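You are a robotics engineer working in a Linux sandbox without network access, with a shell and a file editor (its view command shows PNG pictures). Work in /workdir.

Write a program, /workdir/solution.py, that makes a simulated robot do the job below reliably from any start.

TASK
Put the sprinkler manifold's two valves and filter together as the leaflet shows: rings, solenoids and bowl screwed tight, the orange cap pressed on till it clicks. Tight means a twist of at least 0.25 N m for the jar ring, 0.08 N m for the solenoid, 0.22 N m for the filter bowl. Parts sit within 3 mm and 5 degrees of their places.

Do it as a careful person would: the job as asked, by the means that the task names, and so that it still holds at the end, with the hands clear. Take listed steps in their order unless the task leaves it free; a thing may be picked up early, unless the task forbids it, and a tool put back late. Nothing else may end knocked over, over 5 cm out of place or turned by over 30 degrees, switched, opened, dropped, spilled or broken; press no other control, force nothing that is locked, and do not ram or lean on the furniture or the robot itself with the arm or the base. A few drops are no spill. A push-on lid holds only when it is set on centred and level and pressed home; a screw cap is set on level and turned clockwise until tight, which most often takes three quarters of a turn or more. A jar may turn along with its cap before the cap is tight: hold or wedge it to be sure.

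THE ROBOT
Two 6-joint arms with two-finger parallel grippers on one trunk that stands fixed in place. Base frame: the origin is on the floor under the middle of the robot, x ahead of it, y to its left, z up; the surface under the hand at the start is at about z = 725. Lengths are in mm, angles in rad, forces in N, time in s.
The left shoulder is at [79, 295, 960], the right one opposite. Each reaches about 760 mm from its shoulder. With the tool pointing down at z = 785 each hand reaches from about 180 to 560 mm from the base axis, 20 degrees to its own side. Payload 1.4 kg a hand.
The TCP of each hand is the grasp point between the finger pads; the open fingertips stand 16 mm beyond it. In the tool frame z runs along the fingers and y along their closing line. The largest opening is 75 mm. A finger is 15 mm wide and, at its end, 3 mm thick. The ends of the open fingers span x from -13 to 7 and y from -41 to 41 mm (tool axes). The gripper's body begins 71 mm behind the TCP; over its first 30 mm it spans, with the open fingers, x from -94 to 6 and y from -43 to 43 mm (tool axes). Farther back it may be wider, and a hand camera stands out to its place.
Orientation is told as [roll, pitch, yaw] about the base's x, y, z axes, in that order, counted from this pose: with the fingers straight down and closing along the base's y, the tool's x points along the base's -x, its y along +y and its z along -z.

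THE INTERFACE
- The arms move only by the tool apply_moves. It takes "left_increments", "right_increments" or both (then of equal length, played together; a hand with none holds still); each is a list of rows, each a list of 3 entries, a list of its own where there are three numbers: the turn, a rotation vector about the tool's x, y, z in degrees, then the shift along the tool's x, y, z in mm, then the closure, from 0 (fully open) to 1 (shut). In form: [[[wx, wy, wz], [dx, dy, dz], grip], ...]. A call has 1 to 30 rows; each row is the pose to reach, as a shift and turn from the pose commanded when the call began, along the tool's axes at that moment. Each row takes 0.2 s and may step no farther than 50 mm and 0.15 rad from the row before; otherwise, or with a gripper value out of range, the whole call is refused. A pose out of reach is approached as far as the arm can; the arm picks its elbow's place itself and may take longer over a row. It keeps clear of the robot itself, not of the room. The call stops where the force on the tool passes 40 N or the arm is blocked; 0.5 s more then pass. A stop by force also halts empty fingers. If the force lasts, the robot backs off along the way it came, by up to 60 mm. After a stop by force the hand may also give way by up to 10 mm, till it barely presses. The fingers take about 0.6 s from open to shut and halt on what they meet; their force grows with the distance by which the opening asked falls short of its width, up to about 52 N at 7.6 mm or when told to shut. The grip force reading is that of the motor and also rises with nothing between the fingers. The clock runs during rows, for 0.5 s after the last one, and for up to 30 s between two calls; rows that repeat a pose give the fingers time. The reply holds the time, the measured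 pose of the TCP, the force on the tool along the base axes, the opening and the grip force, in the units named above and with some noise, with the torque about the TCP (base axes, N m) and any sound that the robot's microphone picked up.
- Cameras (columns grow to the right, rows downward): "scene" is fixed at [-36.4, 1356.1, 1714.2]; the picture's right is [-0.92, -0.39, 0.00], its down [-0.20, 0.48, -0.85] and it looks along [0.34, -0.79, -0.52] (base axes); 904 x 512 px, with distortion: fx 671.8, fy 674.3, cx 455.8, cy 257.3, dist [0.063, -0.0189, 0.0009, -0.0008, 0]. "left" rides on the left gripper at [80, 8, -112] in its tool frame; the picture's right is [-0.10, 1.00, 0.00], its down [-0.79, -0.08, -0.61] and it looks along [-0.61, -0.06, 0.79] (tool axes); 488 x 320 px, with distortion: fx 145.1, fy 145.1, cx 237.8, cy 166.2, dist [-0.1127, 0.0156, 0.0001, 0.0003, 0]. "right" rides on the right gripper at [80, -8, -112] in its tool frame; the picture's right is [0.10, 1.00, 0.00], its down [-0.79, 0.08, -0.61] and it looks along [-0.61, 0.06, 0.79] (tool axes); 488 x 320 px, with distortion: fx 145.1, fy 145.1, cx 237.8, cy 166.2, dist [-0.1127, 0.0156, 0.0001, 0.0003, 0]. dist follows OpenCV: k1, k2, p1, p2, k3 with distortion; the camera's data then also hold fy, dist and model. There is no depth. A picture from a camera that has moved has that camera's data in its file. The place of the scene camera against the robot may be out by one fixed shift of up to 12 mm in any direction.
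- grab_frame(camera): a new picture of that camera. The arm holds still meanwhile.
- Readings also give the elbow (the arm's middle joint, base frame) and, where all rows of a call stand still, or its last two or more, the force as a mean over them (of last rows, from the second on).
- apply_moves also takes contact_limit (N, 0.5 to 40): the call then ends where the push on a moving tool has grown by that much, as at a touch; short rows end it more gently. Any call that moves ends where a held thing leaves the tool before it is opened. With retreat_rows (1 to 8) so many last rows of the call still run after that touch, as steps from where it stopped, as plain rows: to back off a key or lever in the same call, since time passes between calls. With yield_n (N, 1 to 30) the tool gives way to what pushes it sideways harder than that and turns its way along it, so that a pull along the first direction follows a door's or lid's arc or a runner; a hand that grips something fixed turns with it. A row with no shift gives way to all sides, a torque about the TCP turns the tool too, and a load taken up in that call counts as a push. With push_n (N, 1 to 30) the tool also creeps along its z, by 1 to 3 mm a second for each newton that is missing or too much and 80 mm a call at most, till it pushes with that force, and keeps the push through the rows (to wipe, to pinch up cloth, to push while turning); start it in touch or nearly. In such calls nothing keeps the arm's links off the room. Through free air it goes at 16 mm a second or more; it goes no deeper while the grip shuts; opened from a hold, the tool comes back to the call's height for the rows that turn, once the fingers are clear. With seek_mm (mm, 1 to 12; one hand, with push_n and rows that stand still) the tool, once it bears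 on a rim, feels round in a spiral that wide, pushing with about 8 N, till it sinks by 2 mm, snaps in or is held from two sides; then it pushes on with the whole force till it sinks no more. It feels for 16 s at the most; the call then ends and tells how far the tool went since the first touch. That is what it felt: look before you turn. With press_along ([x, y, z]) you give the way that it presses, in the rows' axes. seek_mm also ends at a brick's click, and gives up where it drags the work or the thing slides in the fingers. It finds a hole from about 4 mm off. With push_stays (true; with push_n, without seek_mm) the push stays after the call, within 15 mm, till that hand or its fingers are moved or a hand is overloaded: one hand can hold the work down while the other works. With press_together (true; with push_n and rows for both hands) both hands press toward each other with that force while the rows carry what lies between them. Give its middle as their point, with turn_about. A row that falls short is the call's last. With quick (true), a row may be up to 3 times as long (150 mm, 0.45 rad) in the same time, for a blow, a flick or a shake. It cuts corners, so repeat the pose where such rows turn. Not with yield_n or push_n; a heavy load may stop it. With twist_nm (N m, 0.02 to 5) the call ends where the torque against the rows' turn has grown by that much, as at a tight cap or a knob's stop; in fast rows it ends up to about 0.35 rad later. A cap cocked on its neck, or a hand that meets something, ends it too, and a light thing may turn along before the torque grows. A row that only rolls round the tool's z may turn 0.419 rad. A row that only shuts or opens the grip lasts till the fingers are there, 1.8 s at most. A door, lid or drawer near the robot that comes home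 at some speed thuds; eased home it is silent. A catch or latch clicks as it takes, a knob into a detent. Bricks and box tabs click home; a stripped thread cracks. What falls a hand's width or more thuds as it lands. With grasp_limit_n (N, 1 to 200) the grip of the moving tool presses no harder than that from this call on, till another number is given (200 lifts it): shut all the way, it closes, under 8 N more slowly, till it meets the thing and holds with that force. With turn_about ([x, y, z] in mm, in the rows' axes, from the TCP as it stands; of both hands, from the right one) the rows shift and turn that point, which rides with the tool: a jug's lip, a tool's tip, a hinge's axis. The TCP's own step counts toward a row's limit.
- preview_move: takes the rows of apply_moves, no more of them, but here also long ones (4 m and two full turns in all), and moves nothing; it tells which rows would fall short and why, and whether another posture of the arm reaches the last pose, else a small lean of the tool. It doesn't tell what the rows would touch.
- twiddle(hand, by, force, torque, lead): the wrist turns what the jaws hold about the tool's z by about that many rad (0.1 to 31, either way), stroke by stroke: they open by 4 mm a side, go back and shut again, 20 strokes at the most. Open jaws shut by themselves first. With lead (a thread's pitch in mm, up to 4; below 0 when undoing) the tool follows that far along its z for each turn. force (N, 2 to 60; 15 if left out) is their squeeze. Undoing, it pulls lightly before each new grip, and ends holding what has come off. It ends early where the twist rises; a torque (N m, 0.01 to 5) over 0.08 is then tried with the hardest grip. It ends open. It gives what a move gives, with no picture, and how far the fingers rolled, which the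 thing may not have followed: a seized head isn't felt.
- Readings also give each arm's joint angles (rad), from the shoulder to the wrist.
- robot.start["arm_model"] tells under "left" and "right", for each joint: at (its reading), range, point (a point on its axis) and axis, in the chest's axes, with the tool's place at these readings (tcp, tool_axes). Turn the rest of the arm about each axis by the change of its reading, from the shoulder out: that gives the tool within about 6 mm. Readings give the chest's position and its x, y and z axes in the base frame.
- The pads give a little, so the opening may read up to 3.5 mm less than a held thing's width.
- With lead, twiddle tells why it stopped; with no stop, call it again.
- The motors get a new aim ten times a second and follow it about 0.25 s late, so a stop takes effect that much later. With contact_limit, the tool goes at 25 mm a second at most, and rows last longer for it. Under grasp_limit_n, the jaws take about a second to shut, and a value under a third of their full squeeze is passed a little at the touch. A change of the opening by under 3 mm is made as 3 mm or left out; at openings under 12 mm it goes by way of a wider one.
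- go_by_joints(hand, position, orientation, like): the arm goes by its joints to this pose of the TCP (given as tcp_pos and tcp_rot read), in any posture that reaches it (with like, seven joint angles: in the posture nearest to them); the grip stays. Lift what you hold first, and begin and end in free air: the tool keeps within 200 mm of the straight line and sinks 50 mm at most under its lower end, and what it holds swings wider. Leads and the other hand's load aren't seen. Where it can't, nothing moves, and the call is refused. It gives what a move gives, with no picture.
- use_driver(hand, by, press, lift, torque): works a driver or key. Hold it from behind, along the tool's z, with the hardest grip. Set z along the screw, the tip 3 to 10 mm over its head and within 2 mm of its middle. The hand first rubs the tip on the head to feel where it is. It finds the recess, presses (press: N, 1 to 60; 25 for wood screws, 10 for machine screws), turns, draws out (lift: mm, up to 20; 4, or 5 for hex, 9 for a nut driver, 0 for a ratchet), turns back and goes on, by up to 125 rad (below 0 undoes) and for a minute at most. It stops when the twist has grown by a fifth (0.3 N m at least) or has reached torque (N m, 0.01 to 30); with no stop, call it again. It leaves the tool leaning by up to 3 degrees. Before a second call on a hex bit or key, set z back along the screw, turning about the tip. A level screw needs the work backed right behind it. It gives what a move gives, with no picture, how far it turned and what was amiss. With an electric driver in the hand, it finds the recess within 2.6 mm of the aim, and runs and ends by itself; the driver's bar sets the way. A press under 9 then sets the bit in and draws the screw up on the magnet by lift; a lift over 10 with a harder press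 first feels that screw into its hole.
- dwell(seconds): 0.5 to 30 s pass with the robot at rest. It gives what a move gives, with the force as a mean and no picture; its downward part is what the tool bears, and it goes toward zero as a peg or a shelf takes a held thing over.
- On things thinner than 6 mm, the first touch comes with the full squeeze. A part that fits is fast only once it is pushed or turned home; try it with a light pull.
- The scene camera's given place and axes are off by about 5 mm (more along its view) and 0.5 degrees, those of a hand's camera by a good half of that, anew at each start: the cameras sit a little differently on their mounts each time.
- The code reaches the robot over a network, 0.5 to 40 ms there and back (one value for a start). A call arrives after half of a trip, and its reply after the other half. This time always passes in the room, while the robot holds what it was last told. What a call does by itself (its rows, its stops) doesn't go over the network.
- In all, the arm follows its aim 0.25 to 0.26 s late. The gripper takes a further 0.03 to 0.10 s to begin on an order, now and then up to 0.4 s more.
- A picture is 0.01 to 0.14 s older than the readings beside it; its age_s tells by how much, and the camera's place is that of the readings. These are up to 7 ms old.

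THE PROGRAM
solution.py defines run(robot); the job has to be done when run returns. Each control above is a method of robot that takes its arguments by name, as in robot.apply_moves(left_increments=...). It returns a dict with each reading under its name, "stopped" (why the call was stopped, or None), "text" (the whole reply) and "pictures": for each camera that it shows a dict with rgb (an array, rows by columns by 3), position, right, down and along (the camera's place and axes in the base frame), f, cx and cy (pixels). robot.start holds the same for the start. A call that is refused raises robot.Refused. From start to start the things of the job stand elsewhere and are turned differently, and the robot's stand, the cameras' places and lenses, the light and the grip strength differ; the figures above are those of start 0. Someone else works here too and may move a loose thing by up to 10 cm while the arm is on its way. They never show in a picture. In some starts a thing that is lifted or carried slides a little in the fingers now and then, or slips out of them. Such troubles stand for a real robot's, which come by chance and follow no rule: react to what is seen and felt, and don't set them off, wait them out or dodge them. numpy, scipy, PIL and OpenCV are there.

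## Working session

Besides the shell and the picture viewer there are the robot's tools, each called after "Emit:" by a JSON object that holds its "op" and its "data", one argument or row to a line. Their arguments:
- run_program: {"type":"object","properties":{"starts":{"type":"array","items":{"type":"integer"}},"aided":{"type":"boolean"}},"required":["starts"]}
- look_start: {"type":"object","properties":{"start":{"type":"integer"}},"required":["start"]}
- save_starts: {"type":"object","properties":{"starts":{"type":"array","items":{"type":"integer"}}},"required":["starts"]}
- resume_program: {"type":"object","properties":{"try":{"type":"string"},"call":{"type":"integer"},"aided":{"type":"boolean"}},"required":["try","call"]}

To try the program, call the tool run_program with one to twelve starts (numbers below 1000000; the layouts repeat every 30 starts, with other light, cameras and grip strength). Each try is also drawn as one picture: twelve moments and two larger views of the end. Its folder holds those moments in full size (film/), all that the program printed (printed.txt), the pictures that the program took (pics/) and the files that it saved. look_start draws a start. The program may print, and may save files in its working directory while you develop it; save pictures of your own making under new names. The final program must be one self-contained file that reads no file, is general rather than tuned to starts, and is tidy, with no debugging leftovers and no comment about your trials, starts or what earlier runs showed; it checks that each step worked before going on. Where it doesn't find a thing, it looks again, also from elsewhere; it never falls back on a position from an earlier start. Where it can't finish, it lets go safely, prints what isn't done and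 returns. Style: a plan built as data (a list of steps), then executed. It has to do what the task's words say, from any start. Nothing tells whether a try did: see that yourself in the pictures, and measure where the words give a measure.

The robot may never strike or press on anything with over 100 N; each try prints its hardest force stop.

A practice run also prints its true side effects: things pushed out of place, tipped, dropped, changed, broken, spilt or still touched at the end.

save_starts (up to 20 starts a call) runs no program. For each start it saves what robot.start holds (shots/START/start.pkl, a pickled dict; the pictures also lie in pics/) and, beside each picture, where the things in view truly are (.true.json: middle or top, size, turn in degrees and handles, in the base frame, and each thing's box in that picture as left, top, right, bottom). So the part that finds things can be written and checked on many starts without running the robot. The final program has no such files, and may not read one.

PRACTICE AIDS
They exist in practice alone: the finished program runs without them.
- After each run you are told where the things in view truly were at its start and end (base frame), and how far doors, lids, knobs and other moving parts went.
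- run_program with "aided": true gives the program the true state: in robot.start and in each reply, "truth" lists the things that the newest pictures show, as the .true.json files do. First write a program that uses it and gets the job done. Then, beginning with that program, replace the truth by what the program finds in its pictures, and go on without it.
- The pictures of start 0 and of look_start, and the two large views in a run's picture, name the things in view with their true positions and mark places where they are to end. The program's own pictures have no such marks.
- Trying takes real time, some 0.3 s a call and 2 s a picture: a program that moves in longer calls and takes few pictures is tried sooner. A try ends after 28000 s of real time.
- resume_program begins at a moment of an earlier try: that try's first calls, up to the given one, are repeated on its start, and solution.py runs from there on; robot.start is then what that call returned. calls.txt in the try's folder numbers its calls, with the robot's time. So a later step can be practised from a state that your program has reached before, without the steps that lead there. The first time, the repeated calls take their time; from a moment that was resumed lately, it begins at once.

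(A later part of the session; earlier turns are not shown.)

```bash
cd /workdir; cat src/j_fitting.py src/d_vision.py
```

```text
# ---------------------------------------------------------------- fitting

@dataclass(frozen=True)
class Narrow:
    """Where a part has to find its way: its lip goes over a post or into a bore."""
    rim: float              # the height of the post's or bore's rim above the board
    radius: float
    slant: float = 0        # the lip comes down with its near edge low over a post, its far edge into a bore
    lip: float = 0          # the height of the lip on the part


@dataclass(frozen=True)
class Step:
    """Heights are those of the part's foot above the board."""
    kind: Kind
    port: str
    narrow: Narrow
    rest: float             # where it comes to rest
    guides: tuple = ()      # the kinds of parts that it is aimed at, if not the port itself
    fasten: object = None   # how it is then screwed or pressed on
    home: float = None      # and where that leaves it
    torque: float = None    # N m
    pitch: float = None
    lean: float = 8 * DEG   # at most, as it rests

    def pose(self, bench, height):
        return bench.manifold @ shift(*PORTS[self.port], height)

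    def plan_leg(self, bench, part):
        if self.kind.soft:
            return plan_leg(bench, part, self.pose(bench, self.narrow.rim + 3), slants=(self.narrow.slant / 2, self.narrow.slant))
        return plan_leg(bench, part, self.pose(bench, self.rest), sweep=3 if self.torque else 0,
                        slants=(0, self.narrow.slant)[:1 + bool(self.narrow.slant)])

    def misfit(self, bench, pose):
        """How far a part is off the port's axis, how it leans and how high it is."""
        local = inverse(self.pose(bench, 0)) @ pose
        middle = carry(local, self.kind.shape.middle) - self.kind.shape.middle
        return norm(middle[:2]), angle_between(local[:3, 2], Z), middle[2]

    def is_placed(self, bench, part):
        offset, lean, height = self.misfit(bench, part.pose)
        return offset < 3.5 and lean < self.lean and height < self.rest + 3.5

    def is_done(self, bench, part):
        _, lean, height = self.misfit(bench, part.pose)
        fast = not self.fasten or lean < 5 * DEG and height < self.home + 2 and (part.tight or not self.torque)
        return self.is_placed(bench, part) and fast


def sight(bench, step, arms, doubtful=False):
    """Measure the held part against its guides in the same pictures, so the cameras' errors cancel."""
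    views = [bench.look(arm) for arm in arms]
    parts = [p for p in bench.parts if p.port == step.port and p.kind in step.guides]
    guides = [p.body for p in parts] or placed(bench.manifold, [MOUTHS[step.port]])
    others = [body for body in bench.all_but(*parts) if parts or norm(body[1][:3, 3] - guides[0][1][:3, 3]) > 1]
    others.append((arms[0].part.body[0], arms[0].pose @ arms[0].hold))
    centre = step.pose(bench, step.narrow.rim)[:3, 3]
    for view in views:
        doubt = spread(1e-4, (.9, .9, .2), along(unit(centre - view.eye))[:3, :3])
        motion, _, share = fit_bodies([view], guides, others, centre, doubt, (3,), above=centre[2] - 40)
        note("guide", untwist(motion, centre)[3:], share)  #dbg
        view.pose, view.hands = inverse(motion) @ view.pose, placed(inverse(motion), view.hands)
    check_hold(bench, arms[0], views, doubtful or step.kind.soft)


class Insertion:
    """Sets a held part in its place as one does by hand: it comes down slanting and a little
    short, slides on till its low edge meets the wall, and straightens as it sinks."""

    def __init__(self, bench, step, arm, near):
        self.bench, self.step, self.arm, self.arms, self.near = bench, step, arm, [arm], near
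        self.narrow, self.bias, self.station = step.narrow, np.zeros(6), None
        if step.kind.soft:
            self.forward = unit(near[:3, 1] * [1, 1, 0]) * -np.sign(arm.hold[1, 3])
        else:
            self.forward = unit(np.cross(near[:3, 1], Z))
            self.forward *= np.sign(self.forward @ (near[:3, 3] - self.arm.shoulder[:3, 3]))
        self.across = np.cross(Z, self.forward)
        self.seat = step.rest + self.narrow.lip - self.narrow.rim

    @property
    def point(self):
        return self.step.pose(self.bench, self.narrow.rim)[:3, 3]

    def tool(self, up, ahead=0., aside=0., slant=0., roll=0.):
        """The tool's pose with the lip's middle so far from the rim's."""
        level = self.step.pose(self.bench, self.narrow.rim - self.narrow.lip)
        lean = twist(np.r_[roll * self.forward - slant * self.across, np.zeros(3)], self.point + up * Z)
        tool = lean @ moved(tool_for(level, self.arm.hold, self.near), up * Z)
        return moved(tool, ahead * self.forward + aside * self.across)

    def play(self, *stations):
        """Run on through stations (the arguments of tool), in small steps from each to the next."""
        stations = np.array([np.r_[station, np.zeros(5)][:5] for station in (self.station, *stations)])
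        rows = [row for a, b in zip(stations, stations[1:])
                for row in np.linspace(a, b, int(norm((a - b) * [1, 1, 1, 50, 50]) / 2) + 2)[1:]]
        self.station = stations[-1]
        if not self.arm.through([twist(self.bias, self.point) @ self.tool(*row) for row in rows]):
            raise Trouble("the hand was stopped")

    def steer(self):
        """Make up for what the part has lagged sideways."""
        miss = carry((self.tool(*self.station) - self.arm.pose) @ self.arm.hold, self.narrow.lip * Z)[:2]
        if norm(miss) > 1:
            self.bias = self.bias + np.r_[0, 0, 0, np.clip(.6 * miss, -1.5, 1.5), 0]

    def home_in(self, station, across, height, tries=4):
        self.station = station
        self.bias = home_in(self.arm, self.tool(*station), self.point, 5 * Z, across, height, self.bias, tries)

    @property
    def depth(self):
        """How far the lip is below the rim."""
        lip = carry(self.arm.pose @ self.arm.hold, self.narrow.lip * Z)
        return self.point[2] - lip[2]

    def reachable(self, slant):
        """As much of a slant as the arm can reach."""
        slants = slant * np.linspace(1, 0, 5)
        angles = self.arm.angles_for(np.array([self.tool(-2, 3, 0, s) for s in slants]))
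        return slants[np.minimum(slack(angles), .04).argmax()]

    def approach(self):
        """Bring the part over whatever stands on the port, and the other hand's camera beside it."""
        bench, step = self.bench, self.step
        top = max([self.narrow.rim] + [step.misfit(bench, p.pose)[2] + p.kind.length
                                       for p in bench.parts if p.port == step.port])
        up, slant = top + 11 + self.narrow.lip - self.narrow.rim, max(self.narrow.slant, 0)
        bench.travel(self.arm, self.tool(up, slant=slant))
        self.arms += watch(bench, self.arm, step.pose(bench, top)[:3, 3])
        sight(bench, step, self.arms)
        self.home_in((up - 4, 0, 0, slant), 1.2, 2, 3)

    def lower(self, goal, slant=0.):
        """Go down to a height, never far ahead of the part; where it catches, look and rock it."""
        for size in (1, 2, 0):
            before = -np.inf
            while before + 2 < self.depth < -goal - 1.5:
                before = self.depth
                self.play((max(goal - 2, -before - 9), 0, 0, slant))
                self.steer()
                state(self.bench, self.arm, self.step, "sink")  #dbg
            if self.depth > -goal - 1.5 or not size:
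                return self.depth > -goal - 2
            sight(self.bench, self.step, self.arms, size > 1)
            low, rock = max(goal - 2.5, -self.depth - 6), 2.5 * DEG * size
            self.play(*[(low, (1 + size) * np.cos(a), (1 + size) * np.sin(a), self.reachable(-rock * np.cos(a)), -rock * np.sin(a))
                        for a in np.arange(7) * 72 * DEG], (low, 0, 0, slant))
            state(self.bench, self.arm, self.step, "rocked")  #dbg

    def hover(self, ahead, aside, slant, doubtful=False):
        """Come to just above the rim, and aim."""
        up = 4 + self.narrow.radius * abs(slant)
        if self.depth < -up - 35 and not self.lower(up + 5, slant):
            raise Blocked(f"something is in the way of the {self.step.kind.name}")
        self.home_in((up + 1, ahead, aside, slant), 9, 9, 1)
        sight(self.bench, self.step, self.arms, doubtful)
        self.home_in((up, ahead, aside, slant), .5, 1.2)
        state(self.bench, self.arm, self.step, "entry")  #dbg

    def enter(self):
        """Get the lip past the rim; where it catches, circle a little."""
        _, ahead, aside, slant = self.station
        self.play(*[(-1.2, ahead, aside, slant), (-1.7, 2, aside, slant), (-3.2, 1)] * bool(slant), (-4.5,))
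        self.steer()
        state(self.bench, self.arm, self.step, "enter")  #dbg
        if self.depth < 2.2:
            self.play(*[(-3.5, 3 * np.cos(a) - 1.5 * bool(slant), 3 * np.sin(a)) for a in np.arange(8) * 72 * DEG], (-4.5,))
            state(self.bench, self.arm, self.step, "circled")  #dbg
        return self.depth > min(2, -self.seat - 1)

    def insert(self):
        for number, (slanted, aside) in enumerate([(1, 0), (1, 0), (0, 0), (1, 1), (1, -1)]):
            slant = self.reachable(self.narrow.slant * slanted)
            short = np.clip(self.narrow.radius / 4, 1.2, 3) if slant else .4
            self.hover(-short, aside, slant, number > 0)
            if self.enter() and self.lower(self.seat):
                return self.play((self.seat - 1,))
            self.arm.straight(moved(self.arm.aim, (max(self.depth, 0) + 10) * Z), 5)
        raise Blocked(f"the {self.step.kind.name} does not go in")

    def hook(self):
        """A ring that is held by its wall is hooked over the post, drawn against it and levelled."""
        slant = self.reachable(self.narrow.slant)
        self.hover(-2, 0, slant)
        self.play((2, -2, 0, slant), (2, 2, 0, slant))
        for _ in range(2):
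            sight(self.bench, self.step, self.arms)
            miss = (self.arm.pose @ self.arm.hold)[:3, 3] - self.point
            ahead, aside = miss @ self.forward, miss @ self.across
            state(self.bench, self.arm, self.step, "hooked")  #dbg
            if ahead > -.9 and abs(aside) < .6:
                break
            self.play(self.station + (0, .9 * max(-ahead - .3, 0), -.9 * aside, 0, 0))
        self.play((-2, *self.station[1:3], min(slant, 4 * DEG)))
        state(self.bench, self.arm, self.step, "levelled")  #dbg


def press(arm, point, forces, travel=np.inf):
    """Push straight down on a point, harder and harder, till there is a snap or the hand has gone
    so far. The command runs ahead by what the joints give, so the hand keeps its place and its angle."""
    aim, start, bias = arm.aim, arm.pose, np.zeros(6)
    for force in forces:
        angles = arm.angles_for(twist(bias, point) @ aim)
        arm.follow([angles + arm.give(angles, point, -force * Z)], 3)
        drift = untwist(arm.pose @ inverse(start), point)
        note("press", force, drift[3:], sounds(arm))  #dbg
        if "snap" in arm.reply["text"] or -drift[5] > travel or arm.reply["stopped"]:
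            break
        bias = bias - drift * [.5, .5, .5, .75, .75, 0]
    arm.follow([arm.angles_for(aim)], 6)


def snap_on(bench, step, part):
    """Press on the middle of a cap with the shut fingers' lower corner."""
    point, choices, obstacles = carry(part.pose, part.kind.length * Z), [], bench.obstacles()
    for arm in bench.arms:
        offset = point - arm.shoulder[:3, 3]
        swing, tilt = grid(np.arange(-45, 46, 15) * DEG, np.arange(15, 71, 5) * DEG)
        tools = tool_pose(point, np.arctan2(offset[1], offset[0]) + swing, tilt) @ shift(*-CORNERS[0])
        angles = arm.angles_for(moved(tools, 8 * Z))
        costs = reach_cost(angles) + 2 * tilt + abs(swing) + 10 / np.clip(bench.room(arm, angles, obstacles, 0), .1, 7)
        costs = np.where(slack(angles) > .15, costs, np.inf)
        choices.append((costs.min(), arm, tools[costs.argmin()]))
    cost, arm, tool = min(choices, key=lambda choice: choice[0])
    if cost > 10:
        raise Trouble(f"no way to press on the {part.kind.name}")
    come_near(bench, arm, tool, 0)
    bench.look(arm)
    bias = home_in(arm, moved(tool, 4 * Z), point, 5 * Z, 1, 1.2)
    arm.straight(twist(bias, point) @ moved(tool, -1.5 * Z), 3)
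    press(arm, point, range(5, 36, 5))
    withdraw(bench, arm)


def push_down(bench, step, part):
    """Push a ring down its post with the open fingertips, one on its high side and one on its low."""
    rim, width = step.pose(bench, step.narrow.rim)[:3, 3], 2 * step.narrow.radius + 4.5
    stance = Stance(bench, Grips(pinches(part.kind)), step.pose(bench, step.narrow.rim - 2.4), bench.obstacles(part))
    stance.costs += 3 * abs(stance.rolled[:, :3, 0] @ unit(part.axis * [1, 1, 0]))
    _, leg = stance.best(1)
    if leg is None:
        raise Trouble(f"no way to press on the {part.kind.name}")
    above = max(part.middle[2] + part.kind.length / 2 + width / 2 * norm(part.axis[:2]) - rim[2], 0)
    arm, rotation, point = leg.arm, frame(leg.take[:3, :3]), rim + above * Z
    tool = moved(rotation, point - min(carry(rotation, CORNERS[:2]), key=lambda corner: corner[2]))
    come_near(bench, arm, moved(tool, 3 * Z), width)
    error = arm["opening"] - width
    if abs(error) > .7:
        arm.set_opening(width + 8)
        arm.set_opening(width - error)
    bench.look(arm)
    bias = home_in(arm, moved(tool, 8 * Z), rim, 5 * Z, 9, 9, tries=1)
    bench.look(arm)
    bias = home_in(arm, moved(tool, 3 * Z), rim, 5 * Z, .5, 1.2, bias)
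    arm.straight(twist(bias, rim) @ moved(tool, -2 * Z), 2)
    press(arm, point, (1, 2, 3, 4, 5.5, 7, 9, 11, 14, 17, 20, 24, 28), above + 14)
    arm.straight(moved(tool, 4 * Z), 6)
    withdraw(bench, arm)


def best_stroke(bench, part, pose):
    """The grip and the angle for the strokes that screw a part down to a pose."""
    stance, choices = Stance(bench, Grips.of(part.kind), pose, bench.obstacles(part)), []
    for sweep in (13, 11, 9, 7, 5, 3):
        cost, leg = stance.best(sweep)
        choices.append((cost + 25 / sweep, leg, sweep * 10 * DEG))
    _, leg, span = min(choices, key=lambda choice: choice[0])
    if leg is None:
        raise Trouble(f"no way to turn the {part.kind.name}")
    return leg, span


def arc(tool, centre, start, end, step=.14):
    """Poses of the tool on its way clockwise round an upright axis."""
    angles = np.linspace(start, end, int(abs(end - start) / step) + 2)[1:]
    return twist(np.outer(-angles, np.eye(6)[2]), centre) @ tool


def gauge(bench, step, arm, part):
    """Look at a part on its thread: how high it is, and how far the last stroke has dragged the work."""
    height, expected = step.misfit(bench, part.pose)[2], inverse(arm.pose) @ part.pose
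    bench.loosen(1)
    view, part.pose = bench.look(arm), step.pose(bench, height)
    dragged = (part.pose - arm.pose @ expected)[:3, 3] * (1 - Z)
    refit(bench, part, [view], spread(1 * DEG, (.8, .8, 1.5)))
    found(bench, part, None, [view], "screw")  #dbg
    offset, _, height = step.misfit(bench, part.pose)
    if offset > 3.5:
        raise Trouble(f"the {part.kind.name} is off its thread")
    part.pose = step.pose(bench, height)
    return height, dragged


def stroke(arm, part, leg, tools, torque):
    """Grip, turn and let go; tell how far the hand turned and whether the twist stopped it."""
    arm.squeeze(part.kind.squeeze)
    if abs(arm["opening"] - 2 * leg.radius + 1.5) > 4:
        raise Trouble(f"the fingers missed the {part.kind.name}")
    start = arm.pose
    free = arm.through(tools, twist_nm=torque)
    stalled, turned = "torque" in (arm.reply["stopped"] or ""), -rotvec((arm.pose @ inverse(start))[:3, :3])[2]
    note("turn", turned / DEG, arm["opening"], arm["gripper_force"], sounds(arm))  #dbg
    if free:
        arm.through([arm.pose])
    arm.set_opening(open_width(leg.radius))
    return turned, stalled


def screw(bench, step, part):
    """Turn a part clockwise, stroke by stroke, till it is down and the twist stops the hand at once.
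    The strokes begin so as to make up for the arm's lag, and end so as not to drag the board along."""
    leg, span = best_stroke(bench, part, step.pose(bench, step.home))
    arm, grip = leg.arm, inverse(leg.target) @ leg.take
    part.pose = step.pose(bench, step.misfit(bench, part.pose)[2])
    note("stroke", arm.hand, span / DEG, angle_between(leg.take[:3, 2], -Z) / DEG)  #dbg
    come_near(bench, arm, part.pose @ grip, open_width(leg.radius))
    bench.look(arm)
    arm.straight(part.pose @ grip, 7)
    torque, stalls, idle, lag, lead = 1.1 * step.torque, 0, 0., np.zeros(3), np.zeros(3)
    for number in range(int(2 * np.pi * ((step.rest - step.home) / step.pitch + 3) / span)):
        height, dragged = gauge(bench, step, arm, part)
        if height < step.home + 1.5:
            # Fingers that slip on a part that is down have turned it harder than was asked.
            part.tight = stalls >= 2 or idle > 2 * np.pi * (2.5 / step.pitch + .5)
            idle += span
        elif stalls >= 2:
            torque, stalls = 1.5 * torque, 0
        if part.tight or torque > 3 * step.torque:
            break
        tool, centre = part.pose @ grip, part.pose[:3, 3]
        if number:
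            lag, lead = (lag + arm.lag(centre) * (1 - Z)) / 2, np.clip(lead - .7 * dragged, -5, 5)
        note("drag", dragged[:2], "lag", lag[:2], "lead", lead[:2], "h", height)  #dbg
        tools = arc(moved(tool, -1.5 * Z), centre, 0, span, .14 if height > step.home + 1.6 else .08)
        turned, stalled = stroke(arm, part, leg, moved(tools, np.linspace(lag, lead, len(tools) + 1)[1:]), torque)
        stalls = stalls + 1 if stalled and turned < 15 * DEG else 0
        part.pose = step.pose(bench, max(height - step.pitch * turned / (2 * np.pi), step.home - 1))
        arm.through(moved(np.array([*arc(part.pose @ grip, centre, turned, 0), part.pose @ grip]), lag))
    withdraw(bench, arm)
# ---------------------------------------------------------------- pictures and edges

class View:
    """A picture with its lens and the pose of its camera."""

    def __init__(self, picture):
        self.image = picture["rgb"].astype(np.float32)
        self.size = np.array(self.image.shape[1::-1])
        self.focal = np.array([picture["f"], picture.get("fy", picture["f"])])
        self.centre = np.array([picture["cx"], picture["cy"]])
        self.distortion = np.array(picture.get("dist", np.zeros(5)), float)
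        u, _, v = np.linalg.svd(np.array([picture[k] for k in ("right", "down", "along")]).T)
        self.pose = frame(u @ v, picture["position"])
        self.hands = []         # the bodies of the robot that may be in the way

    @property
    def eye(self):
        return self.pose[:3, 3]

    def project(self, points):
        local = (points - self.eye) @ self.pose[:3, :3]
        x, y = (local[..., i] / np.maximum(local[..., 2], 1e-3) for i in (0, 1))
        (k1, k2, p1, p2, k3), (fx, fy), (cx, cy) = self.distortion, self.focal, self.centre
        rr = x * x + y * y
        gain = 1 + rr * (k1 + rr * (k2 + rr * k3)) + 2 * (p2 * x + p1 * y)
        pixels = np.stack([(x * gain + rr * p2) * fx + cx, (y * gain + rr * p1) * fy + cy], -1)
        pixels[(abs(x) * fx > .75 * self.size[0]) | (abs(y) * fy > .75 * self.size[1])] = -999
        return pixels

    def rays(self, pixels):
        x = ((pixels - self.centre) / self.focal).reshape(-1, 1, 2)
        x = cv2.undistortPointsIter(x, EYE, self.distortion, None, None, (1, 20, 0))[:, 0]
        return unit(np.c_[x, np.ones(len(x))]) @ self.pose[:3, :3].T

    def shows(self, pixels, border=2):
        inside = (pixels > border) & (pixels < self.size - 1 - border)
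        return inside[..., 0] & inside[..., 1]

    def sample(self, pixels, image=None):
        image = self.image if image is None else image
        count = pixels.size // 2
        rows = np.resize(pixels.astype(np.float32), (-(-count // 1024), 1024, 2))
        values = cv2.remap(image, rows, None, cv2.INTER_LINEAR, borderMode=cv2.BORDER_REPLICATE)
        return values.reshape((-1,) + image.shape[2:])[:count].reshape(pixels.shape[:-1] + image.shape[2:])

    def pixels(self, step):
        return np.stack(grid(*(np.arange(step / 2 - .5, n, step) for n in self.size)), 1)

    def balance(self, bodies):
        """Take out the colour cast: the board, the first of the bodies, is to look like wood."""
        pixels = self.pixels(8)
        colours = self.sample(pixels)[cast(bodies + self.hands, self.eye, self.rays(pixels))[2] == 0]
        colours = colours[colours[:, 0] > 1.2 * colours[:, 2]]
        if len(colours) > 20:
            self.image = self.image * (WOOD / np.median(colours, 0)).astype(np.float32)


class Edges:
    """Points of a model's outline, each with the places across it where the picture has an edge."""
    STEP = .5

    def __init__(self, view, points, directions, lengths, reach, colours):
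        """colours are those expected on the two sides, NaN where they aren't known."""
        self.view, self.points = view, points
        self.pixels, tangents, scale = self.project(view, points, directions)
        self.normals = tangents[:, ::-1] * [1, -1]
        self.weights = np.minimum(lengths * scale, 6) / 3
        half = int(reach / self.STEP)
        steps = np.arange(-half - 4, half + 5)[:, None] * self.STEP
        line = self.pixels[:, None] + steps * self.normals[:, None]
        aside = (np.clip(self.weights, .3, 1.5)[:, None] * tangents)[:, None]
        seen = (view.sample(line) + view.sample(line + aside) + view.sample(line - aside)) / 3
        change, expected = seen[:, 6:-2] - seen[:, 2:-6], colours[1] - colours[0]
        known = ~np.isnan(expected[:, :1])
        size = norm(change)
        agreeing = np.where(known, (change * unit(np.nan_to_num(expected))[:, None]).sum(2), size)
        strength = np.maximum(agreeing, 0) ** 2 / (size + 1e-6)
        ratio = np.log((np.stack([seen[:, :-8], seen[:, 8:]]) + 12) / (colours[:, :, None] + 12))
        light = ratio.mean(-1, keepdims=True)
        unlike = np.nan_to_num((light[..., 0] / .55) ** 2 + (norm(ratio - light) / .25) ** 2).sum(0)
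        a, b, c = strength[:, :-2], strength[:, 1:-1], strength[:, 2:]
        faint = 6 + .15 * np.where(known, norm(expected)[:, None], 40)
        quality = np.where((b >= a) & (b > c), b * b / (b * b + faint ** 2) / (1 + unlike[:, 1:-1] / 2), 0)
        best = np.argsort(-quality, axis=1)[:, :4]
        fine = np.clip((a - c) / 2 / np.minimum(a - 2 * b + c, -1e-6), -.5, .5)
        self.offsets = (best + 1 - half + np.take_along_axis(fine, best, 1)) * self.STEP
        self.quality = np.take_along_axis(quality, best, 1)

    @staticmethod
    def project(view, points, directions):
        pixels = view.project(points)
        step = (view.project(points + .1 * directions) - pixels) * 10
        return pixels, unit(step), norm(step)

    def slopes(self, centre):
        """How far each point moves across its edge as the model twists about the centre."""
        push = np.stack([((self.view.project(self.points + .1 * axis) - self.pixels) * self.normals).sum(1)
                         for axis in EYE], 1) * 10
        return np.c_[np.cross(self.points - centre, push), push]


def find_edges(view, bodies, others, reach, above=-np.inf):
    """Look for the visible outline of the bodies, up to reach pixels from where it should be."""
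    pieces = []
    for i, (shape, pose) in enumerate(bodies):
        points, directions, lengths = shape.outline(carry(inverse(pose), view.eye))
        pieces.append((carry(pose, points), directions @ pose[:3, :3].T, lengths, np.full(len(points), i)))
    points, directions, lengths, owners = (np.concatenate(p) for p in zip(*pieces))
    pixels, tangents, scale = Edges.project(view, points, directions)
    everything, distance = bodies + others + view.hands, norm(points - view.eye)
    keep = np.flatnonzero(view.shows(pixels, 4) & (lengths * scale > .25) & (points[:, 2] > above))
    keep = keep[cast(everything, view.eye, unit(points[keep] - view.eye))[0] > distance[keep] - 1.5]
    if len(keep) < 3:
        return None
    across = .8 * tangents[keep, ::-1] * [1, -1]
    depth, colours, seen = cast(everything, view.eye, view.rays(np.r_[pixels[keep] - across, pixels[keep] + across]))
    depth, colours, seen = depth.reshape(2, -1), colours.reshape(2, -1, 3), seen.reshape(2, -1)
    hidden = ((seen >= len(bodies)) & (depth < distance[keep] - 3)).any(0)
    useful = (seen == owners[keep]).any(0) & ~hidden & ~(norm(colours[1] - colours[0]) < 12)
    if useful.sum() < 3:
        return None
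    keep = keep[useful]
    edges = Edges(view, points[keep], directions[keep], lengths[keep], reach, colours[:, useful])
    edges.owners = owners[keep]
    return edges


def fit_edges(edge_sets, slopes, prior, covariance, reach):
    """The motion that best lays the outlines on their edges, the pictures' information about it
    and the share of the outline that found an edge."""
    offsets, quality, weights = (np.concatenate([getattr(e, name) for e in edge_sets])
                                 for name in ("offsets", "quality", "weights"))
    stiffness, x = np.linalg.inv(covariance), np.zeros(len(prior))
    for width in np.repeat(np.geomspace(reach / 2, .7, 5), 3):
        miss = offsets - (slopes @ x)[:, None]
        belief = quality * np.exp(-.5 * (miss / width) ** 2)
        belief *= weights[:, None] * np.sqrt(quality) / (belief.sum(1, keepdims=True) + .08)
        information = slopes.T @ (slopes * belief.sum(1)[:, None]) / width ** 2
        pull = slopes.T @ (belief * miss).sum(1) / width ** 2 + stiffness @ (prior - x)
        x = x + np.linalg.solve(information + stiffness, pull)
    return x, information, belief.sum() / weights.sum()


def outline_met(views, body, others):
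    """How much of a body's outline lies on edges, less a share of all that should be seen of it."""
    found = [edges for edges in (find_edges(view, [body], others, 2) for view in views) if edges]
    return sum(((e.quality * np.exp(-e.offsets ** 2)).max(1) - .3) @ e.weights for e in found)


def fit_bodies(views, bodies, others, centre, covariance, reaches=(5, 3), **options):
    """The motion about the centre that lays the bodies on their edges in the views."""
    motion, information, share = frame(), np.zeros((6, 6)), 0.
    for reach in reaches:
        found = [find_edges(view, placed(motion, bodies), others, reach, **options) for view in views]
        found = [edges for edges in found if edges]
        if not found:
            break
        middle = carry(motion, centre)
        x, information, share = fit_edges(found, np.vstack([e.slopes(middle) for e in found]),
                                          untwist(inverse(motion), middle), covariance, reach)
        motion = twist(x, middle) @ motion
    return motion, information, share
```

```bash
cd /workdir; cat src/e_arm.py; cat dev/sv.py dev/ed.py dev/job.py dev/t60.py
```

```text
# ---------------------------------------------------------------- the arms

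SIDES = {"left": 1, "right": -1}
FINGERS_DOWN = np.diag([-1., 1, -1])
# Each joint: where it sits on the link before, its axis and its angle at a reading of zero.
LINKS = [((0, 0, 0), Z, 0), ((20, 0, 0), Y, 0), ((0, 0, 264), Y, -np.pi / 2),
         ((245, 0, 60), Y, -np.pi / 2), ((0, 0, -74), X, 0), ((0, 0, 0), Z, 0)]
FLANGE = frame(FINGERS_DOWN, (-44, 0, -166.3))
MASSES = [(1, (0, 0, 132), 1.4), (2, (120, 0, 50), 1.), (3, (20, 0, -50), .45),
          (4, (0, 0, -30), .4), (5, (-5, 0, -80), .7)]
LOWEST = np.array([-2.5, -1.535, .55, -1.535, -1.535, -2.059])
HIGHEST = np.array([2.5, 2.059, 3.054, 1.535, 1.535, 2.059])
STIFFNESS = np.array([500, 350, 500, 25, 12, 30])      # N m/rad
FULL_OPENING = 75
# A finger along the tool's z: (z, its edge toward -x, its thickness). Its other edge is at x = 6.5.
FINGER = np.array([(-58, -75, 22.6), (-48, -65, 22.6), (-32, -48.5, 15.1), (-12, -30, 6.5),
                   (2, -16.5, 3.9), (16, -6, 2)])
# The fingers' and the motor's outline as the hand's camera sees it: (x, y from the pad, z).
FINGER_OUTLINE = [[(-52.7, 2.5, -36.2), (-34.1, 1.2, -16.2), (-17.8, -.1, .8), (-5.3, -.4, 12.8)],
                  [(7, 1.8, 13.3), (6.9, 3.9, 1.8), (6.7, 6.5, -12.2), (6.5, 15.1, -32.2),
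                   (6.5, 22.6, -50.2), (7.9, 22.6, -62.2)]]
MOTOR_OUTLINE = [(-43.4, 28.9, -97.2), (-39.9, 27.9, -132.2)]
FINGER_SHAPES = [Box((-75, 7), (0, 24 * s), (-60, 15), BLACK, slopes=[((-.72, 0, .69), 15.5), ((0, .95 * s, .3), 7)])
                 for s in (1, -1)]
PALM = [(Box((-94, 8), (-48, 48), (-90, -58), BLACK), frame()),
        (Lathe([(0, -270, BLACK), (31, -270), (31, -84), (0, -84)]), shift(-44)),
        (Box((0, 106), (-24, 24), (-160, -118), BLACK), frame())]

# Balls (x, y, z, radius) at the hand's corners, and the front top edge (x, z) of the trunk's crossbar from a shoulder.
HAND_CORNERS = np.array([(x, y, z, 29) for x, y, z in product((-86, -2), (-40, 40), (-76, -95))]
                        + [(x, y, z, 0) for x, y, z in product((76, 100), (-18, 18), (-110, -134))]
                        + [(0, 39, 15, 11), (0, -39, 15, 11), (-44, 0, -166, 31)])
CROSSBAR = (102, -96)


def link_frames(angles, shoulder):
    """The frames of the six links and of the tool."""
    frames = [shoulder]
    for i, (place, axis, zero) in enumerate(LINKS):
        frames.append(frames[-1] @ frame(turn(axis, angles[..., i] + zero), place))
    return frames[1:] + [frames[-1] @ FLANGE]


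def joint_angles(tool, shoulder):
    """The angles that put the tool at a pose; NaN out of reach."""
    wrist = inverse(shoulder) @ tool @ inverse(FLANGE)
    x, y, z = np.moveaxis(wrist[..., :3, 3], -1, 0)
    swing = np.arctan2(y, x)
    rest = turn(Z, -swing) @ wrist[..., :3, :3]
    pitch = np.arctan2(rest[..., 0, 2], rest[..., 2, 2])
    out, up = np.hypot(x, y) - 20 + 74 * np.sin(pitch), z + 74 * np.cos(pitch)
    upper, lower = 264, np.hypot(245, 60)
    cosine = (out ** 2 + up ** 2 - upper ** 2 - lower ** 2) / (2 * upper * lower)
    bend = np.where(abs(cosine) < 1, np.arccos(np.clip(cosine, -1, 1)), np.nan)
    lift = np.arctan2(out, up) - np.arctan2(lower * np.sin(bend), upper + lower * cosine)
    elbow = bend + np.arctan2(60, 245)
    return np.stack([swing, lift, elbow, (pitch - lift - elbow + 2 * np.pi) % (2 * np.pi) - np.pi,
                     np.arcsin(np.clip(-rest[..., 1, 2], -1, 1)),
                     np.arctan2(rest[..., 1, 0], rest[..., 1, 1])], -1)


def gravity_torques(angles):
    frames = link_frames(np.nan_to_num(angles), frame())
    torques = np.zeros(np.shape(angles))
    for link, place, mass in MASSES:
        centre = (frames[link] @ np.r_[place, 1])[..., :3]
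        for j in range(1, link + 1):
            lever, axis = centre - frames[j][..., :3, 3], frames[j][..., :3, :3] @ LINKS[j][1]
            torques[..., j] += 9.81e-3 * mass * (lever[..., 0] * axis[..., 1] - lever[..., 1] * axis[..., 0])
    return torques


def slack(angles):
    """The least distance of the joints from their limits and, at 200 mm to the rad, of the hand
    from the trunk; -1 out of reach."""
    beyond = carry(link_frames(angles, frame())[-1], HAND_CORNERS[:, :3])[..., ::2] - CROSSBAR
    room = norm(np.maximum(beyond, 0)) + np.minimum(beyond.max(-1), 0) - HAND_CORNERS[:, 3]
    return np.nan_to_num(np.concatenate([angles - LOWEST, HIGHEST - angles, room / 200], -1).min(-1), nan=-1)


def tool_pose(place, heading=0., tilt=0.):
    """The fingers point down, then are tilted up toward the heading."""
    return frame(turn(Z, heading) @ turn(Y, -np.asarray(tilt)) @ FINGERS_DOWN, place)


def finger_balls(opening):
    """Balls (x, y, z, radius) that stand for the two fingers."""
    balls = []
    for z in (14.8, 10, 4, -3, -11, -20, -30, -41, -52):
        edge, thick = (np.interp(z, FINGER[:, 0], FINGER[:, i]) for i in (1, 2))
        radius = min(thick / 2, 4)
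        count = int((6.5 - edge) / (radius + 5)) + 2
        for x, y in product(np.linspace(edge + radius, 6.5 - radius, count), {radius, thick - radius}):
            balls += [(x, s * (opening / 2 + y), z, radius) for s in (1, -1)]
    return np.array(balls)


def hand_balls(opening):
    """Balls for the fingers, the palm, the motor, the camera and its bracket."""
    palm = np.stack(grid(np.linspace(-86, -2, 7), np.linspace(-40, 40, 6), (-76, -95), [9]), 1)
    motor = np.stack(grid([-44], [0], (-115, -140, -166), [36]), 1)
    camera = np.stack(grid((76, 88, 100), (-18, -6, 6, 18), (-110, -122, -134), [6]), 1)
    bracket = np.stack(grid((0, 20, 40, 60), [0], [-135], [17]), 1)
    return np.vstack([finger_balls(opening), palm, motor, camera, bracket])


class Calibration:
    """Where a hand's camera truly is, given the joints' readings: a Kalman filter over the errors
    of the shoulder's place, of the joints' zeros, their sag and their play, and of the camera's seat."""
    BASE, ZERO, SAG, PLAY, SEAT = (slice(i, i + 6) for i in range(0, 30, 6))

    def __init__(self, shoulder, mount):
        self.shoulder, self.mount = shoulder, mount
        self.sigma = np.r_[[.8 * DEG] * 3, 18, 18, 5, [1.7 * DEG] * 6, np.array([.01, .3, .3, .6, .6, .6]) * DEG,
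                           np.array([.07, .08, .1, .2, .2, .15]) * DEG, [.4 * DEG] * 3, 2, 2, 3.5]
        self.state, self.covariance = np.zeros(30), np.diag(self.sigma ** 2)

    def ends(self, state):
        return self.shoulder @ twist(state[..., self.BASE]), twist(state[..., self.SEAT]) @ self.mount

    def bent(self, angles, state):
        angles = angles + state[..., self.ZERO] + state[..., self.PLAY]
        return angles + state[..., self.SAG] * gravity_torques(angles)

    def camera(self, angles, state=None):
        state = self.state if state is None else state
        shoulder, seat = self.ends(state)
        return link_frames(self.bent(angles, state), shoulder)[-1] @ seat

    def angles(self, camera):
        """The readings at which the camera is at a pose."""
        shoulder, seat = self.ends(self.state)
        true = joint_angles(camera @ inverse(seat), shoulder)
        return true - self.state[self.ZERO] - self.state[self.PLAY] - self.state[self.SAG] * gravity_torques(true)

    def travel(self, change):
        """What was known of the joints' play fades as they move."""
        kept = np.ones(30)
        kept[self.PLAY] = np.exp(-abs(change) / .05 - norm(change) / .5)
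        self.state *= kept
        self.covariance = self.covariance * np.outer(kept, kept) + np.diag((1 - kept ** 2) * self.sigma ** 2)

    def loosen(self, play):
        """The board may have slid on the table."""
        self.covariance[self.BASE, self.BASE] += spread((0, 0, play / 600), (play, play, 0))

    def slopes(self, angles):
        """How the camera twists about its own place with each error."""
        here, steps = self.camera(angles), self.sigma * 1e-3
        there = self.camera(angles, self.state + np.diag(steps))
        return np.c_[rotvec(there[:, :3, :3] @ here[:3, :3].T), there[:, :3, 3] - here[:3, 3]].T / steps

    def doubt(self, angles):
        slopes = self.slopes(angles)
        return slopes @ self.covariance @ slopes.T

    def learn(self, angles, camera, noise):
        before = self.state
        for _ in range(3):
            here, slopes = self.camera(angles), self.slopes(angles)
            gain = self.covariance @ slopes.T @ np.linalg.inv(slopes @ self.covariance @ slopes.T + noise)
            miss = untwist(camera @ inverse(here), here[:3, 3]) + slopes @ (self.state - before)
            self.state = before + gain @ miss
        covariance = self.covariance - gain @ slopes @ self.covariance
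        self.covariance = (covariance + covariance.T) / 2


class Arm:
    """One arm, moved in true poses of its tool."""

    def __init__(self, robot, hand):
        self.robot, self.hand, self.side = robot, hand, SIDES[hand]
        self.shoulder = shift(*np.add(robot.start["chest position"], (60, 300 * self.side, 0)))
        self.reply = robot.start
        self.command = self.reading
        self.readings = joint_angles(self.reading, self.shoulder)
        self.mount = inverse(self.reading) @ View(robot.start["pictures"][hand]).pose
        self.calibration = Calibration(self.shoulder, self.mount)
        self.closure, self.adrift = 0., True
        self.part = self.width = None   # what is held, and the opening with which
        self.hold = None                # the held part's pose in the tool's frame
        self.holds = []                 # the same as it was gripped and as it was last seen to have slid
        self.mishaps = []               # joint readings at which the present step has gone wrong

    def __getitem__(self, name):
        return self.reply[f"{self.hand}_{name}"]

    @property
    def reading(self):
        return frame(Rotation.from_euler("xyz", self["tcp_rot"]).as_matrix() @ FINGERS_DOWN, self["tcp_pos"])

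    @property
    def pose(self):
        return self.tool_at(self.readings)

    @property
    def aim(self):
        return self.tool_at(joint_angles(self.command, self.shoulder))

    def tool_at(self, angles):
        return self.calibration.camera(angles) @ inverse(self.mount)

    def angles_for(self, tool):
        return self.calibration.angles(tool @ self.mount)

    def dislike(self, angles):
        """A cost for coming back to where things have gone wrong."""
        return sum(2 * np.exp(-(norm(np.nan_to_num(angles) - mishap) / .4) ** 2) for mishap in self.mishaps)

    def bodies(self, tool):
        half = self["opening"] / 2
        return placed(tool, PALM + [(shape, shift(y=s * half)) for shape, s in zip(FINGER_SHAPES, (1, -1))])

    def link_balls(self, angles):
        """Centres of balls of about 40 mm radius along the arm, from the elbow to the wrist."""
        frames = link_frames(angles, self.shoulder)
        return np.concatenate([carry(frames[2], [(x, 0, 55) for x in range(0, 250, 49)]),
                               carry(frames[3], [(20, 0, -40), (40, 0, -74)])], -2)

    def take_in(self, reply):
        self.reply = reply
        angles = joint_angles(self.reading, self.shoulder)
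        self.calibration.travel(angles - self.readings)
        self.readings = angles

    def go_by_joints(self, command):
        """The only move that sets the commanded pose outright."""
        orientation = Rotation.from_matrix(command[:3, :3] @ FINGERS_DOWN).as_euler("xyz")
        self.take_in(self.robot.go_by_joints(hand=self.hand, position=command[:3, 3].tolist(),
                                             orientation=orientation.tolist()))
        self.command, self.adrift = command, False

    def play(self, commands, **options):
        """Run through poses as the robot reads them; tell whether the arm got to the end."""
        for first in range(0, len(commands), 30):
            steps = inverse(self.command) @ commands[first:first + 30]
            rows = [[(rotvec(s[:3, :3]) / DEG).tolist(), s[:3, 3].tolist(), self.closure] for s in steps]
            self.take_in(self.robot.apply_moves(**{self.hand + "_increments": rows}, **options))
            stopped = self.reply["stopped"] or ""
            if "out of reach" in self.reply["text"] and not stopped:
                stopped, self.adrift = "out of reach", True
            stopped and note("stopped", self.hand, stopped)  #dbg
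            self.command = self.reading if stopped else commands[first + len(steps) - 1]
            if self.part and (self["opening"] < self.width / 3 or "left the tool" in stopped):
                part, self.part = self.part, None
                part.pose = self.pose @ self.hold
                raise Slipped(f"the {part.kind.name} slipped out of the fingers")
            if stopped:
                return False
        return True

    def check_reach(self, path):
        if np.isnan(path).any() or slack(path).min() < min(slack(self.readings), 0) - .03:
            raise Trouble("a move is out of reach")

    def follow(self, path, pace=30, **options):
        """Run along a list of joint readings, at most pace mm a row, starting and ending gently."""
        pace = np.repeat(np.broadcast_to(pace, len(path)), 12)
        self.check_reach(np.asarray(path))
        path = np.vstack([joint_angles(self.command, self.shoulder), path])
        share = np.linspace(0, len(path) - 1, len(pace) + 1)
        path = np.stack([np.interp(share, np.arange(len(path)), a) for a in path.T], 1)
        poses = link_frames(path, self.shoulder)[-1]
        turns = norm(rotvec(poses[1:, :3, :3] @ np.swapaxes(poses[:-1, :3, :3], 1, 2)))
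        rows = np.r_[0, np.cumsum(np.maximum(norm(np.diff(poses[:, :3, 3], axis=0)) / pace, turns / .11) + 1e-6)]
        speeds = np.ones(int(rows[-1]) + 2)
        speeds[[0, -1]] = .5
        marks = np.cumsum(speeds) / speeds.sum() * rows[-1]
        angles = np.stack([np.interp(marks, rows, a) for a in path.T], 1)
        return self.play(link_frames(angles, self.shoulder)[-1], **options)

    def through(self, tools, **options):
        """Run through true poses, one a row unless they are far apart."""
        angles = self.angles_for(np.asarray(tools))
        self.check_reach(angles)
        commands = [self.command]
        for command in link_frames(angles, self.shoulder)[-1]:
            step = untwist(command @ inverse(commands[-1]), commands[-1][:3, 3])
            commands.extend(between(commands[-1], command, int(max(norm(step[:3]) / .145, norm(step[3:]) / 40)) + 1))
        return self.play(np.array(commands[1:]), **options)

    def straight(self, tool, pace=10, **options):
        start = self.aim
        count = int(norm(tool[:3, 3] - start[:3, 3]) / 10) + 2
        return self.follow(self.angles_for(between(start, tool, count)), pace, **options)

    def give(self, angles, point, force):
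        """How far the soft joints give when the hand pushes on a point with a force."""
        frames = link_frames(angles, self.shoulder)
        torques = [f[:3, :3] @ link[1] @ np.cross(point - f[:3, 3], force) for f, link in zip(frames, LINKS)]
        return np.array(torques) / 1000 / STIFFNESS

    def set_opening(self, opening):
        self.closure = float(np.clip(1 - opening / FULL_OPENING, 0, 1))
        self.play(np.array([self.command]))

    def squeeze(self, force, down_to=0):
        self.closure = 1 - down_to / FULL_OPENING
        self.play(np.array([self.command] * 2), grasp_limit_n=force)

    def lag(self, point):
        """How far a point that rides with the hand is behind where it was sent."""
        return carry(self.aim @ inverse(self.pose), point) - point

    def find_fingers(self, views):
        """Measure the camera's place on the hand by the outline of the open fingers."""
        lines = [np.add(line, (0, FULL_OPENING / 2, 0)) for line in FINGER_OUTLINE] + [np.array(MOTOR_OUTLINE)]
        share = np.linspace(.12, .88, 7)[:, None]
        sides = [(a * [1, s, 1], b * [1, s, 1])[::s] for line in lines for a, b in zip(line, line[1:]) for s in (1, -1)]
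        points = np.vstack([a + share * (b - a) for a, b in sides])
        directions = np.repeat([unit(b - a) for a, b in sides], len(share), 0)
        colours = np.repeat([[(28, 28, 28)], [(110, 110, 100)]], len(points), 1).astype(float)
        motion = frame()
        for reach in (8, 5, 3):
            found = [Edges(v, carry(v.pose @ inverse(self.mount) @ motion, points),
                           directions @ (v.pose @ inverse(self.mount))[:3, :3].T,
                           np.full(len(points), 3.), reach, colours) for v in views]
            slopes = np.vstack([e.slopes(e.view.eye) @ np.kron(np.eye(2), e.view.pose[:3, :3]) for e in found])
            in_camera = inverse(self.mount) @ motion @ self.mount
            x, _, share_found = fit_edges(found, slopes, untwist(inverse(in_camera), np.zeros(3)),
                                          spread(.3 * DEG, 2.5) * len(views) ** -1, reach)
            motion = self.mount @ twist(x) @ in_camera @ inverse(self.mount)
        note("fingers", self.hand, untwist(motion, np.zeros(3)) * ([57] * 3 + [1] * 3), share_found)  #dbg
        self.mount = inverse(motion) @ self.mount
"""survey views of all 30 layouts, with the parts seeded from the truth; and the views of any whole run"""
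from cases import *
def survey(i):
    d=sorted(glob.glob(f'../runs/01[234]_start{i}/survey.pkl'))[0][:-10];V=undump(d+'survey.pkl');c=undump(d+'ck_survey.pkl');b=c['b'] if isinstance(c,dict) and 'b' in c else c['bench'] if isinstance(c,dict) else c[0] if isinstance(c,tuple) else c
    b.random=np.random.default_rng(0)
    for a in b.arms: a.mishaps=[];a.holds=[]
    for p in b.parts: p.seated=False
    return b,V
def run_views(a,lo=0,hi=32):
    d=rundir(a);E=undump(d+'end.pkl');b=undump([f for f in sorted(glob.glob(d+'cases/*begin.pkl')) if int(f.split('/')[-1][:4])<=max(hi,32)][-1])['b'];out=[]
    for w,f in zip(E['views'],sorted(glob.glob(d+'pics/*.png'),key=lambda f:int(f.split('/')[-1].split('_')[0]))[3:]):
        if lo<=w['n']<=hi:
            p=json.load(open(f[:-3]+'json'));p['rgb']=cv2.imread(f)[...,::-1];v=S.View(p);v.pose,v.hands,v.n=w['pose'],w['hands'],w['n'];v.balance(b.fixture());out.append(v)
    return b,out
def sub(f,a,b,n=1):
    f='/workdir/'+f if not f.startswith('/') else f
    s=open(f).read();assert s.count(a)>=1,(f,a);open(f,'w').write(s.replace(a,b) if n==0 else s.replace(a,b,n))
def cut(f,a,b,new=''):
    p=f'/workdir/src/{f}.py';s=open(p).read();i=s.index(a);j=s.index(b,i) if b else len(s);open(p,'w').write(s[:i]+new+s[j:])
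from harness import *
import re
def sounds(arm): return [l for l in arm.reply['text'].splitlines() if not l.startswith(('left','right','chest','time_s','taken'))]
def hooks(R):
    R.step=0;R.g=R.__dict__.get('g');os.makedirs('cases',exist_ok=True)
    def truth(b,part):
        if R.g is None:
            for l in R.log:
                for t in l.get('truth') or []:
                    if t['name']=='gasket' and 'centre' in t and R.g is None: R.g=t['centre']
        if R.g is None or not R.truth: return None
        W=b.board@S.inverse(S.shift(R.g[0]+8,R.g[1]+212,737))
        T=[dict(t,at=S.carry(W,t['centre']),W=W) for t in R.truth if KIND.get(t['name']) is part.kind and 'centre' in t]
        return min(T,key=lambda t:S.norm(t['at']-part.middle)) if T else None
    def found(b,part,find,views,what,others=(),step=None):
        p=S.Part(part.kind,find.pose) if find else part;t=truth(b,p);m=S.carry(S.inverse(b.board),p.middle)
        s=f"{what} {p.kind.name} ({m[0]:.0f},{m[1]:.0f},{m[2]:.1f}) t{np.degrees(S.angle_between(p.axis,S.Z)):.0f}"
        if find: s+=f" q{find.quality:.2f} sh{find.share:.2f} e{find.ease}"
        if what=='reach': s+=f" rival{max([o.worth for o in others if o.likely],default=0)/max(find.worth,1e-3):.1f} d{S.norm(p.middle-part.middle):.1f}"
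        if t: e=p.middle-t['at'];s+=f" TRUE t{t['tilt']} err({e[0]:.1f},{e[1]:.1f},{e[2]:.1f})"
        R.note(s)
        if what in('examine','reach','screw'): dump(dict(b=b,part=part,views=views,truth=t,step=R.step,n=R.n,g=R.g,best=p.pose),f'cases/{R.n:04d}_{what}.pkl')
    def state(b,arm,step,what):
        M=S.inverse(step.pose(b,0))@arm.pose@arm.hold
        R.note(what,np.r_[M[:3,3],np.degrees(M[:2,2])],'lag',arm.aim[:3,3]-arm.pose[:3,3],*sounds(arm))
    def mark(b,part,views):
        t=truth(b,part)
        if t: R.note('held err',part.middle-t['at'],'tilt',round(np.degrees(S.angle_between(part.axis,S.Z))),t['tilt'])
        dump(dict(b=b,part=part,views=views,truth=t,step=R.step,n=R.n,g=R.g,best=part.pose),f'cases/{R.n:04d}_hold.pkl')
    def troubled(b,step,e):
        R.note('TROUBLE',step.kind.name,repr(e),'<'.join(f.name for f in traceback.extract_tb(e.__traceback__)[:0:-1]))
    S.found,S.state,S.mark,S.sounds,S.troubled=found,state,mark,sounds,troubled
    inner=getattr(S,'inner',S.carry_out);S.inner=inner
    def carry_out(b,step):
        R.b=b;R.step=S.PLAN.index(step);R.note('BEGIN',R.step,step.kind.name,step.port,'t',round(R.log[-1].get('time_s',0)) if R.log else 0);dump(dict(b=b,step=R.step,n=R.n,g=R.g),f'cases/{R.n:04d}_begin.pkl');inner(b,step)
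    S.carry_out=carry_out
def whole(robot):
    R=begin(robot);hooks(R)
    try: S.run(R)
    except Exception: R.note('CRASH',traceback.format_exc())
    finally: R.views=[];end(R,R.__dict__.get('b'))
def resume(robot,f,last=16,plan=None):
    R=begin(robot);c=undump(f,R);R.n=c['n'];R.g=c['g'];hooks(R);b=c['b']
    try:
        for step in plan or S.PLAN[c['step']:last]: S.carry_out(b,step)
    except Exception: R.note('CRASH',traceback.format_exc())
    finally: R.views=[];end(R,b)
from cases import *
R23=[f'23_{s}' for s in (2,3,4,10,14,21,27)]
for a in R23:
  k=0
  for f in sorted(glob.glob(rundir(a)+'cases/*_examine.pkl'))[::-1][:14][::-1]:
    c=undump(f);p=c['part'];b=c['b']
    if p.kind is not S.CAP or not c['truth'] or k>2 or 20<c['truth']['tilt']<160: continue
    k+=1
    F=S.Finder(b,p.kind,[S.Evidence(v,b,(p,)) for v in c['views']],(p,));up=c['best'] if c['best'][2,2]>0 else S.turned_over(p.kind,c['best'])
    out=[]
    for P in (up,S.turned_over(p.kind,up)):
        x=F.judge(P);out.append(f"q{x.quality:.2f} sh{x.share:.2f} w{x.worth:.0f} met{S.outline_met(c['views'],(p.kind.shape,x.pose),b.all_but(p)):.0f}")
    print(a,c['n'],c['truth']['tilt'],out)
    if c['truth']['tilt']>170 and k==1:
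        v=c['views'][0];P=S.turned_over(p.kind,up);m=S.carry(P,p.kind.shape.middle)
        print('   hole',v.sample(v.project(S.carry(P,np.array([[0,0,0.],[9.8,0,0],[-9.8,0,0],[0,9.8,0]])))).round().tolist())
```

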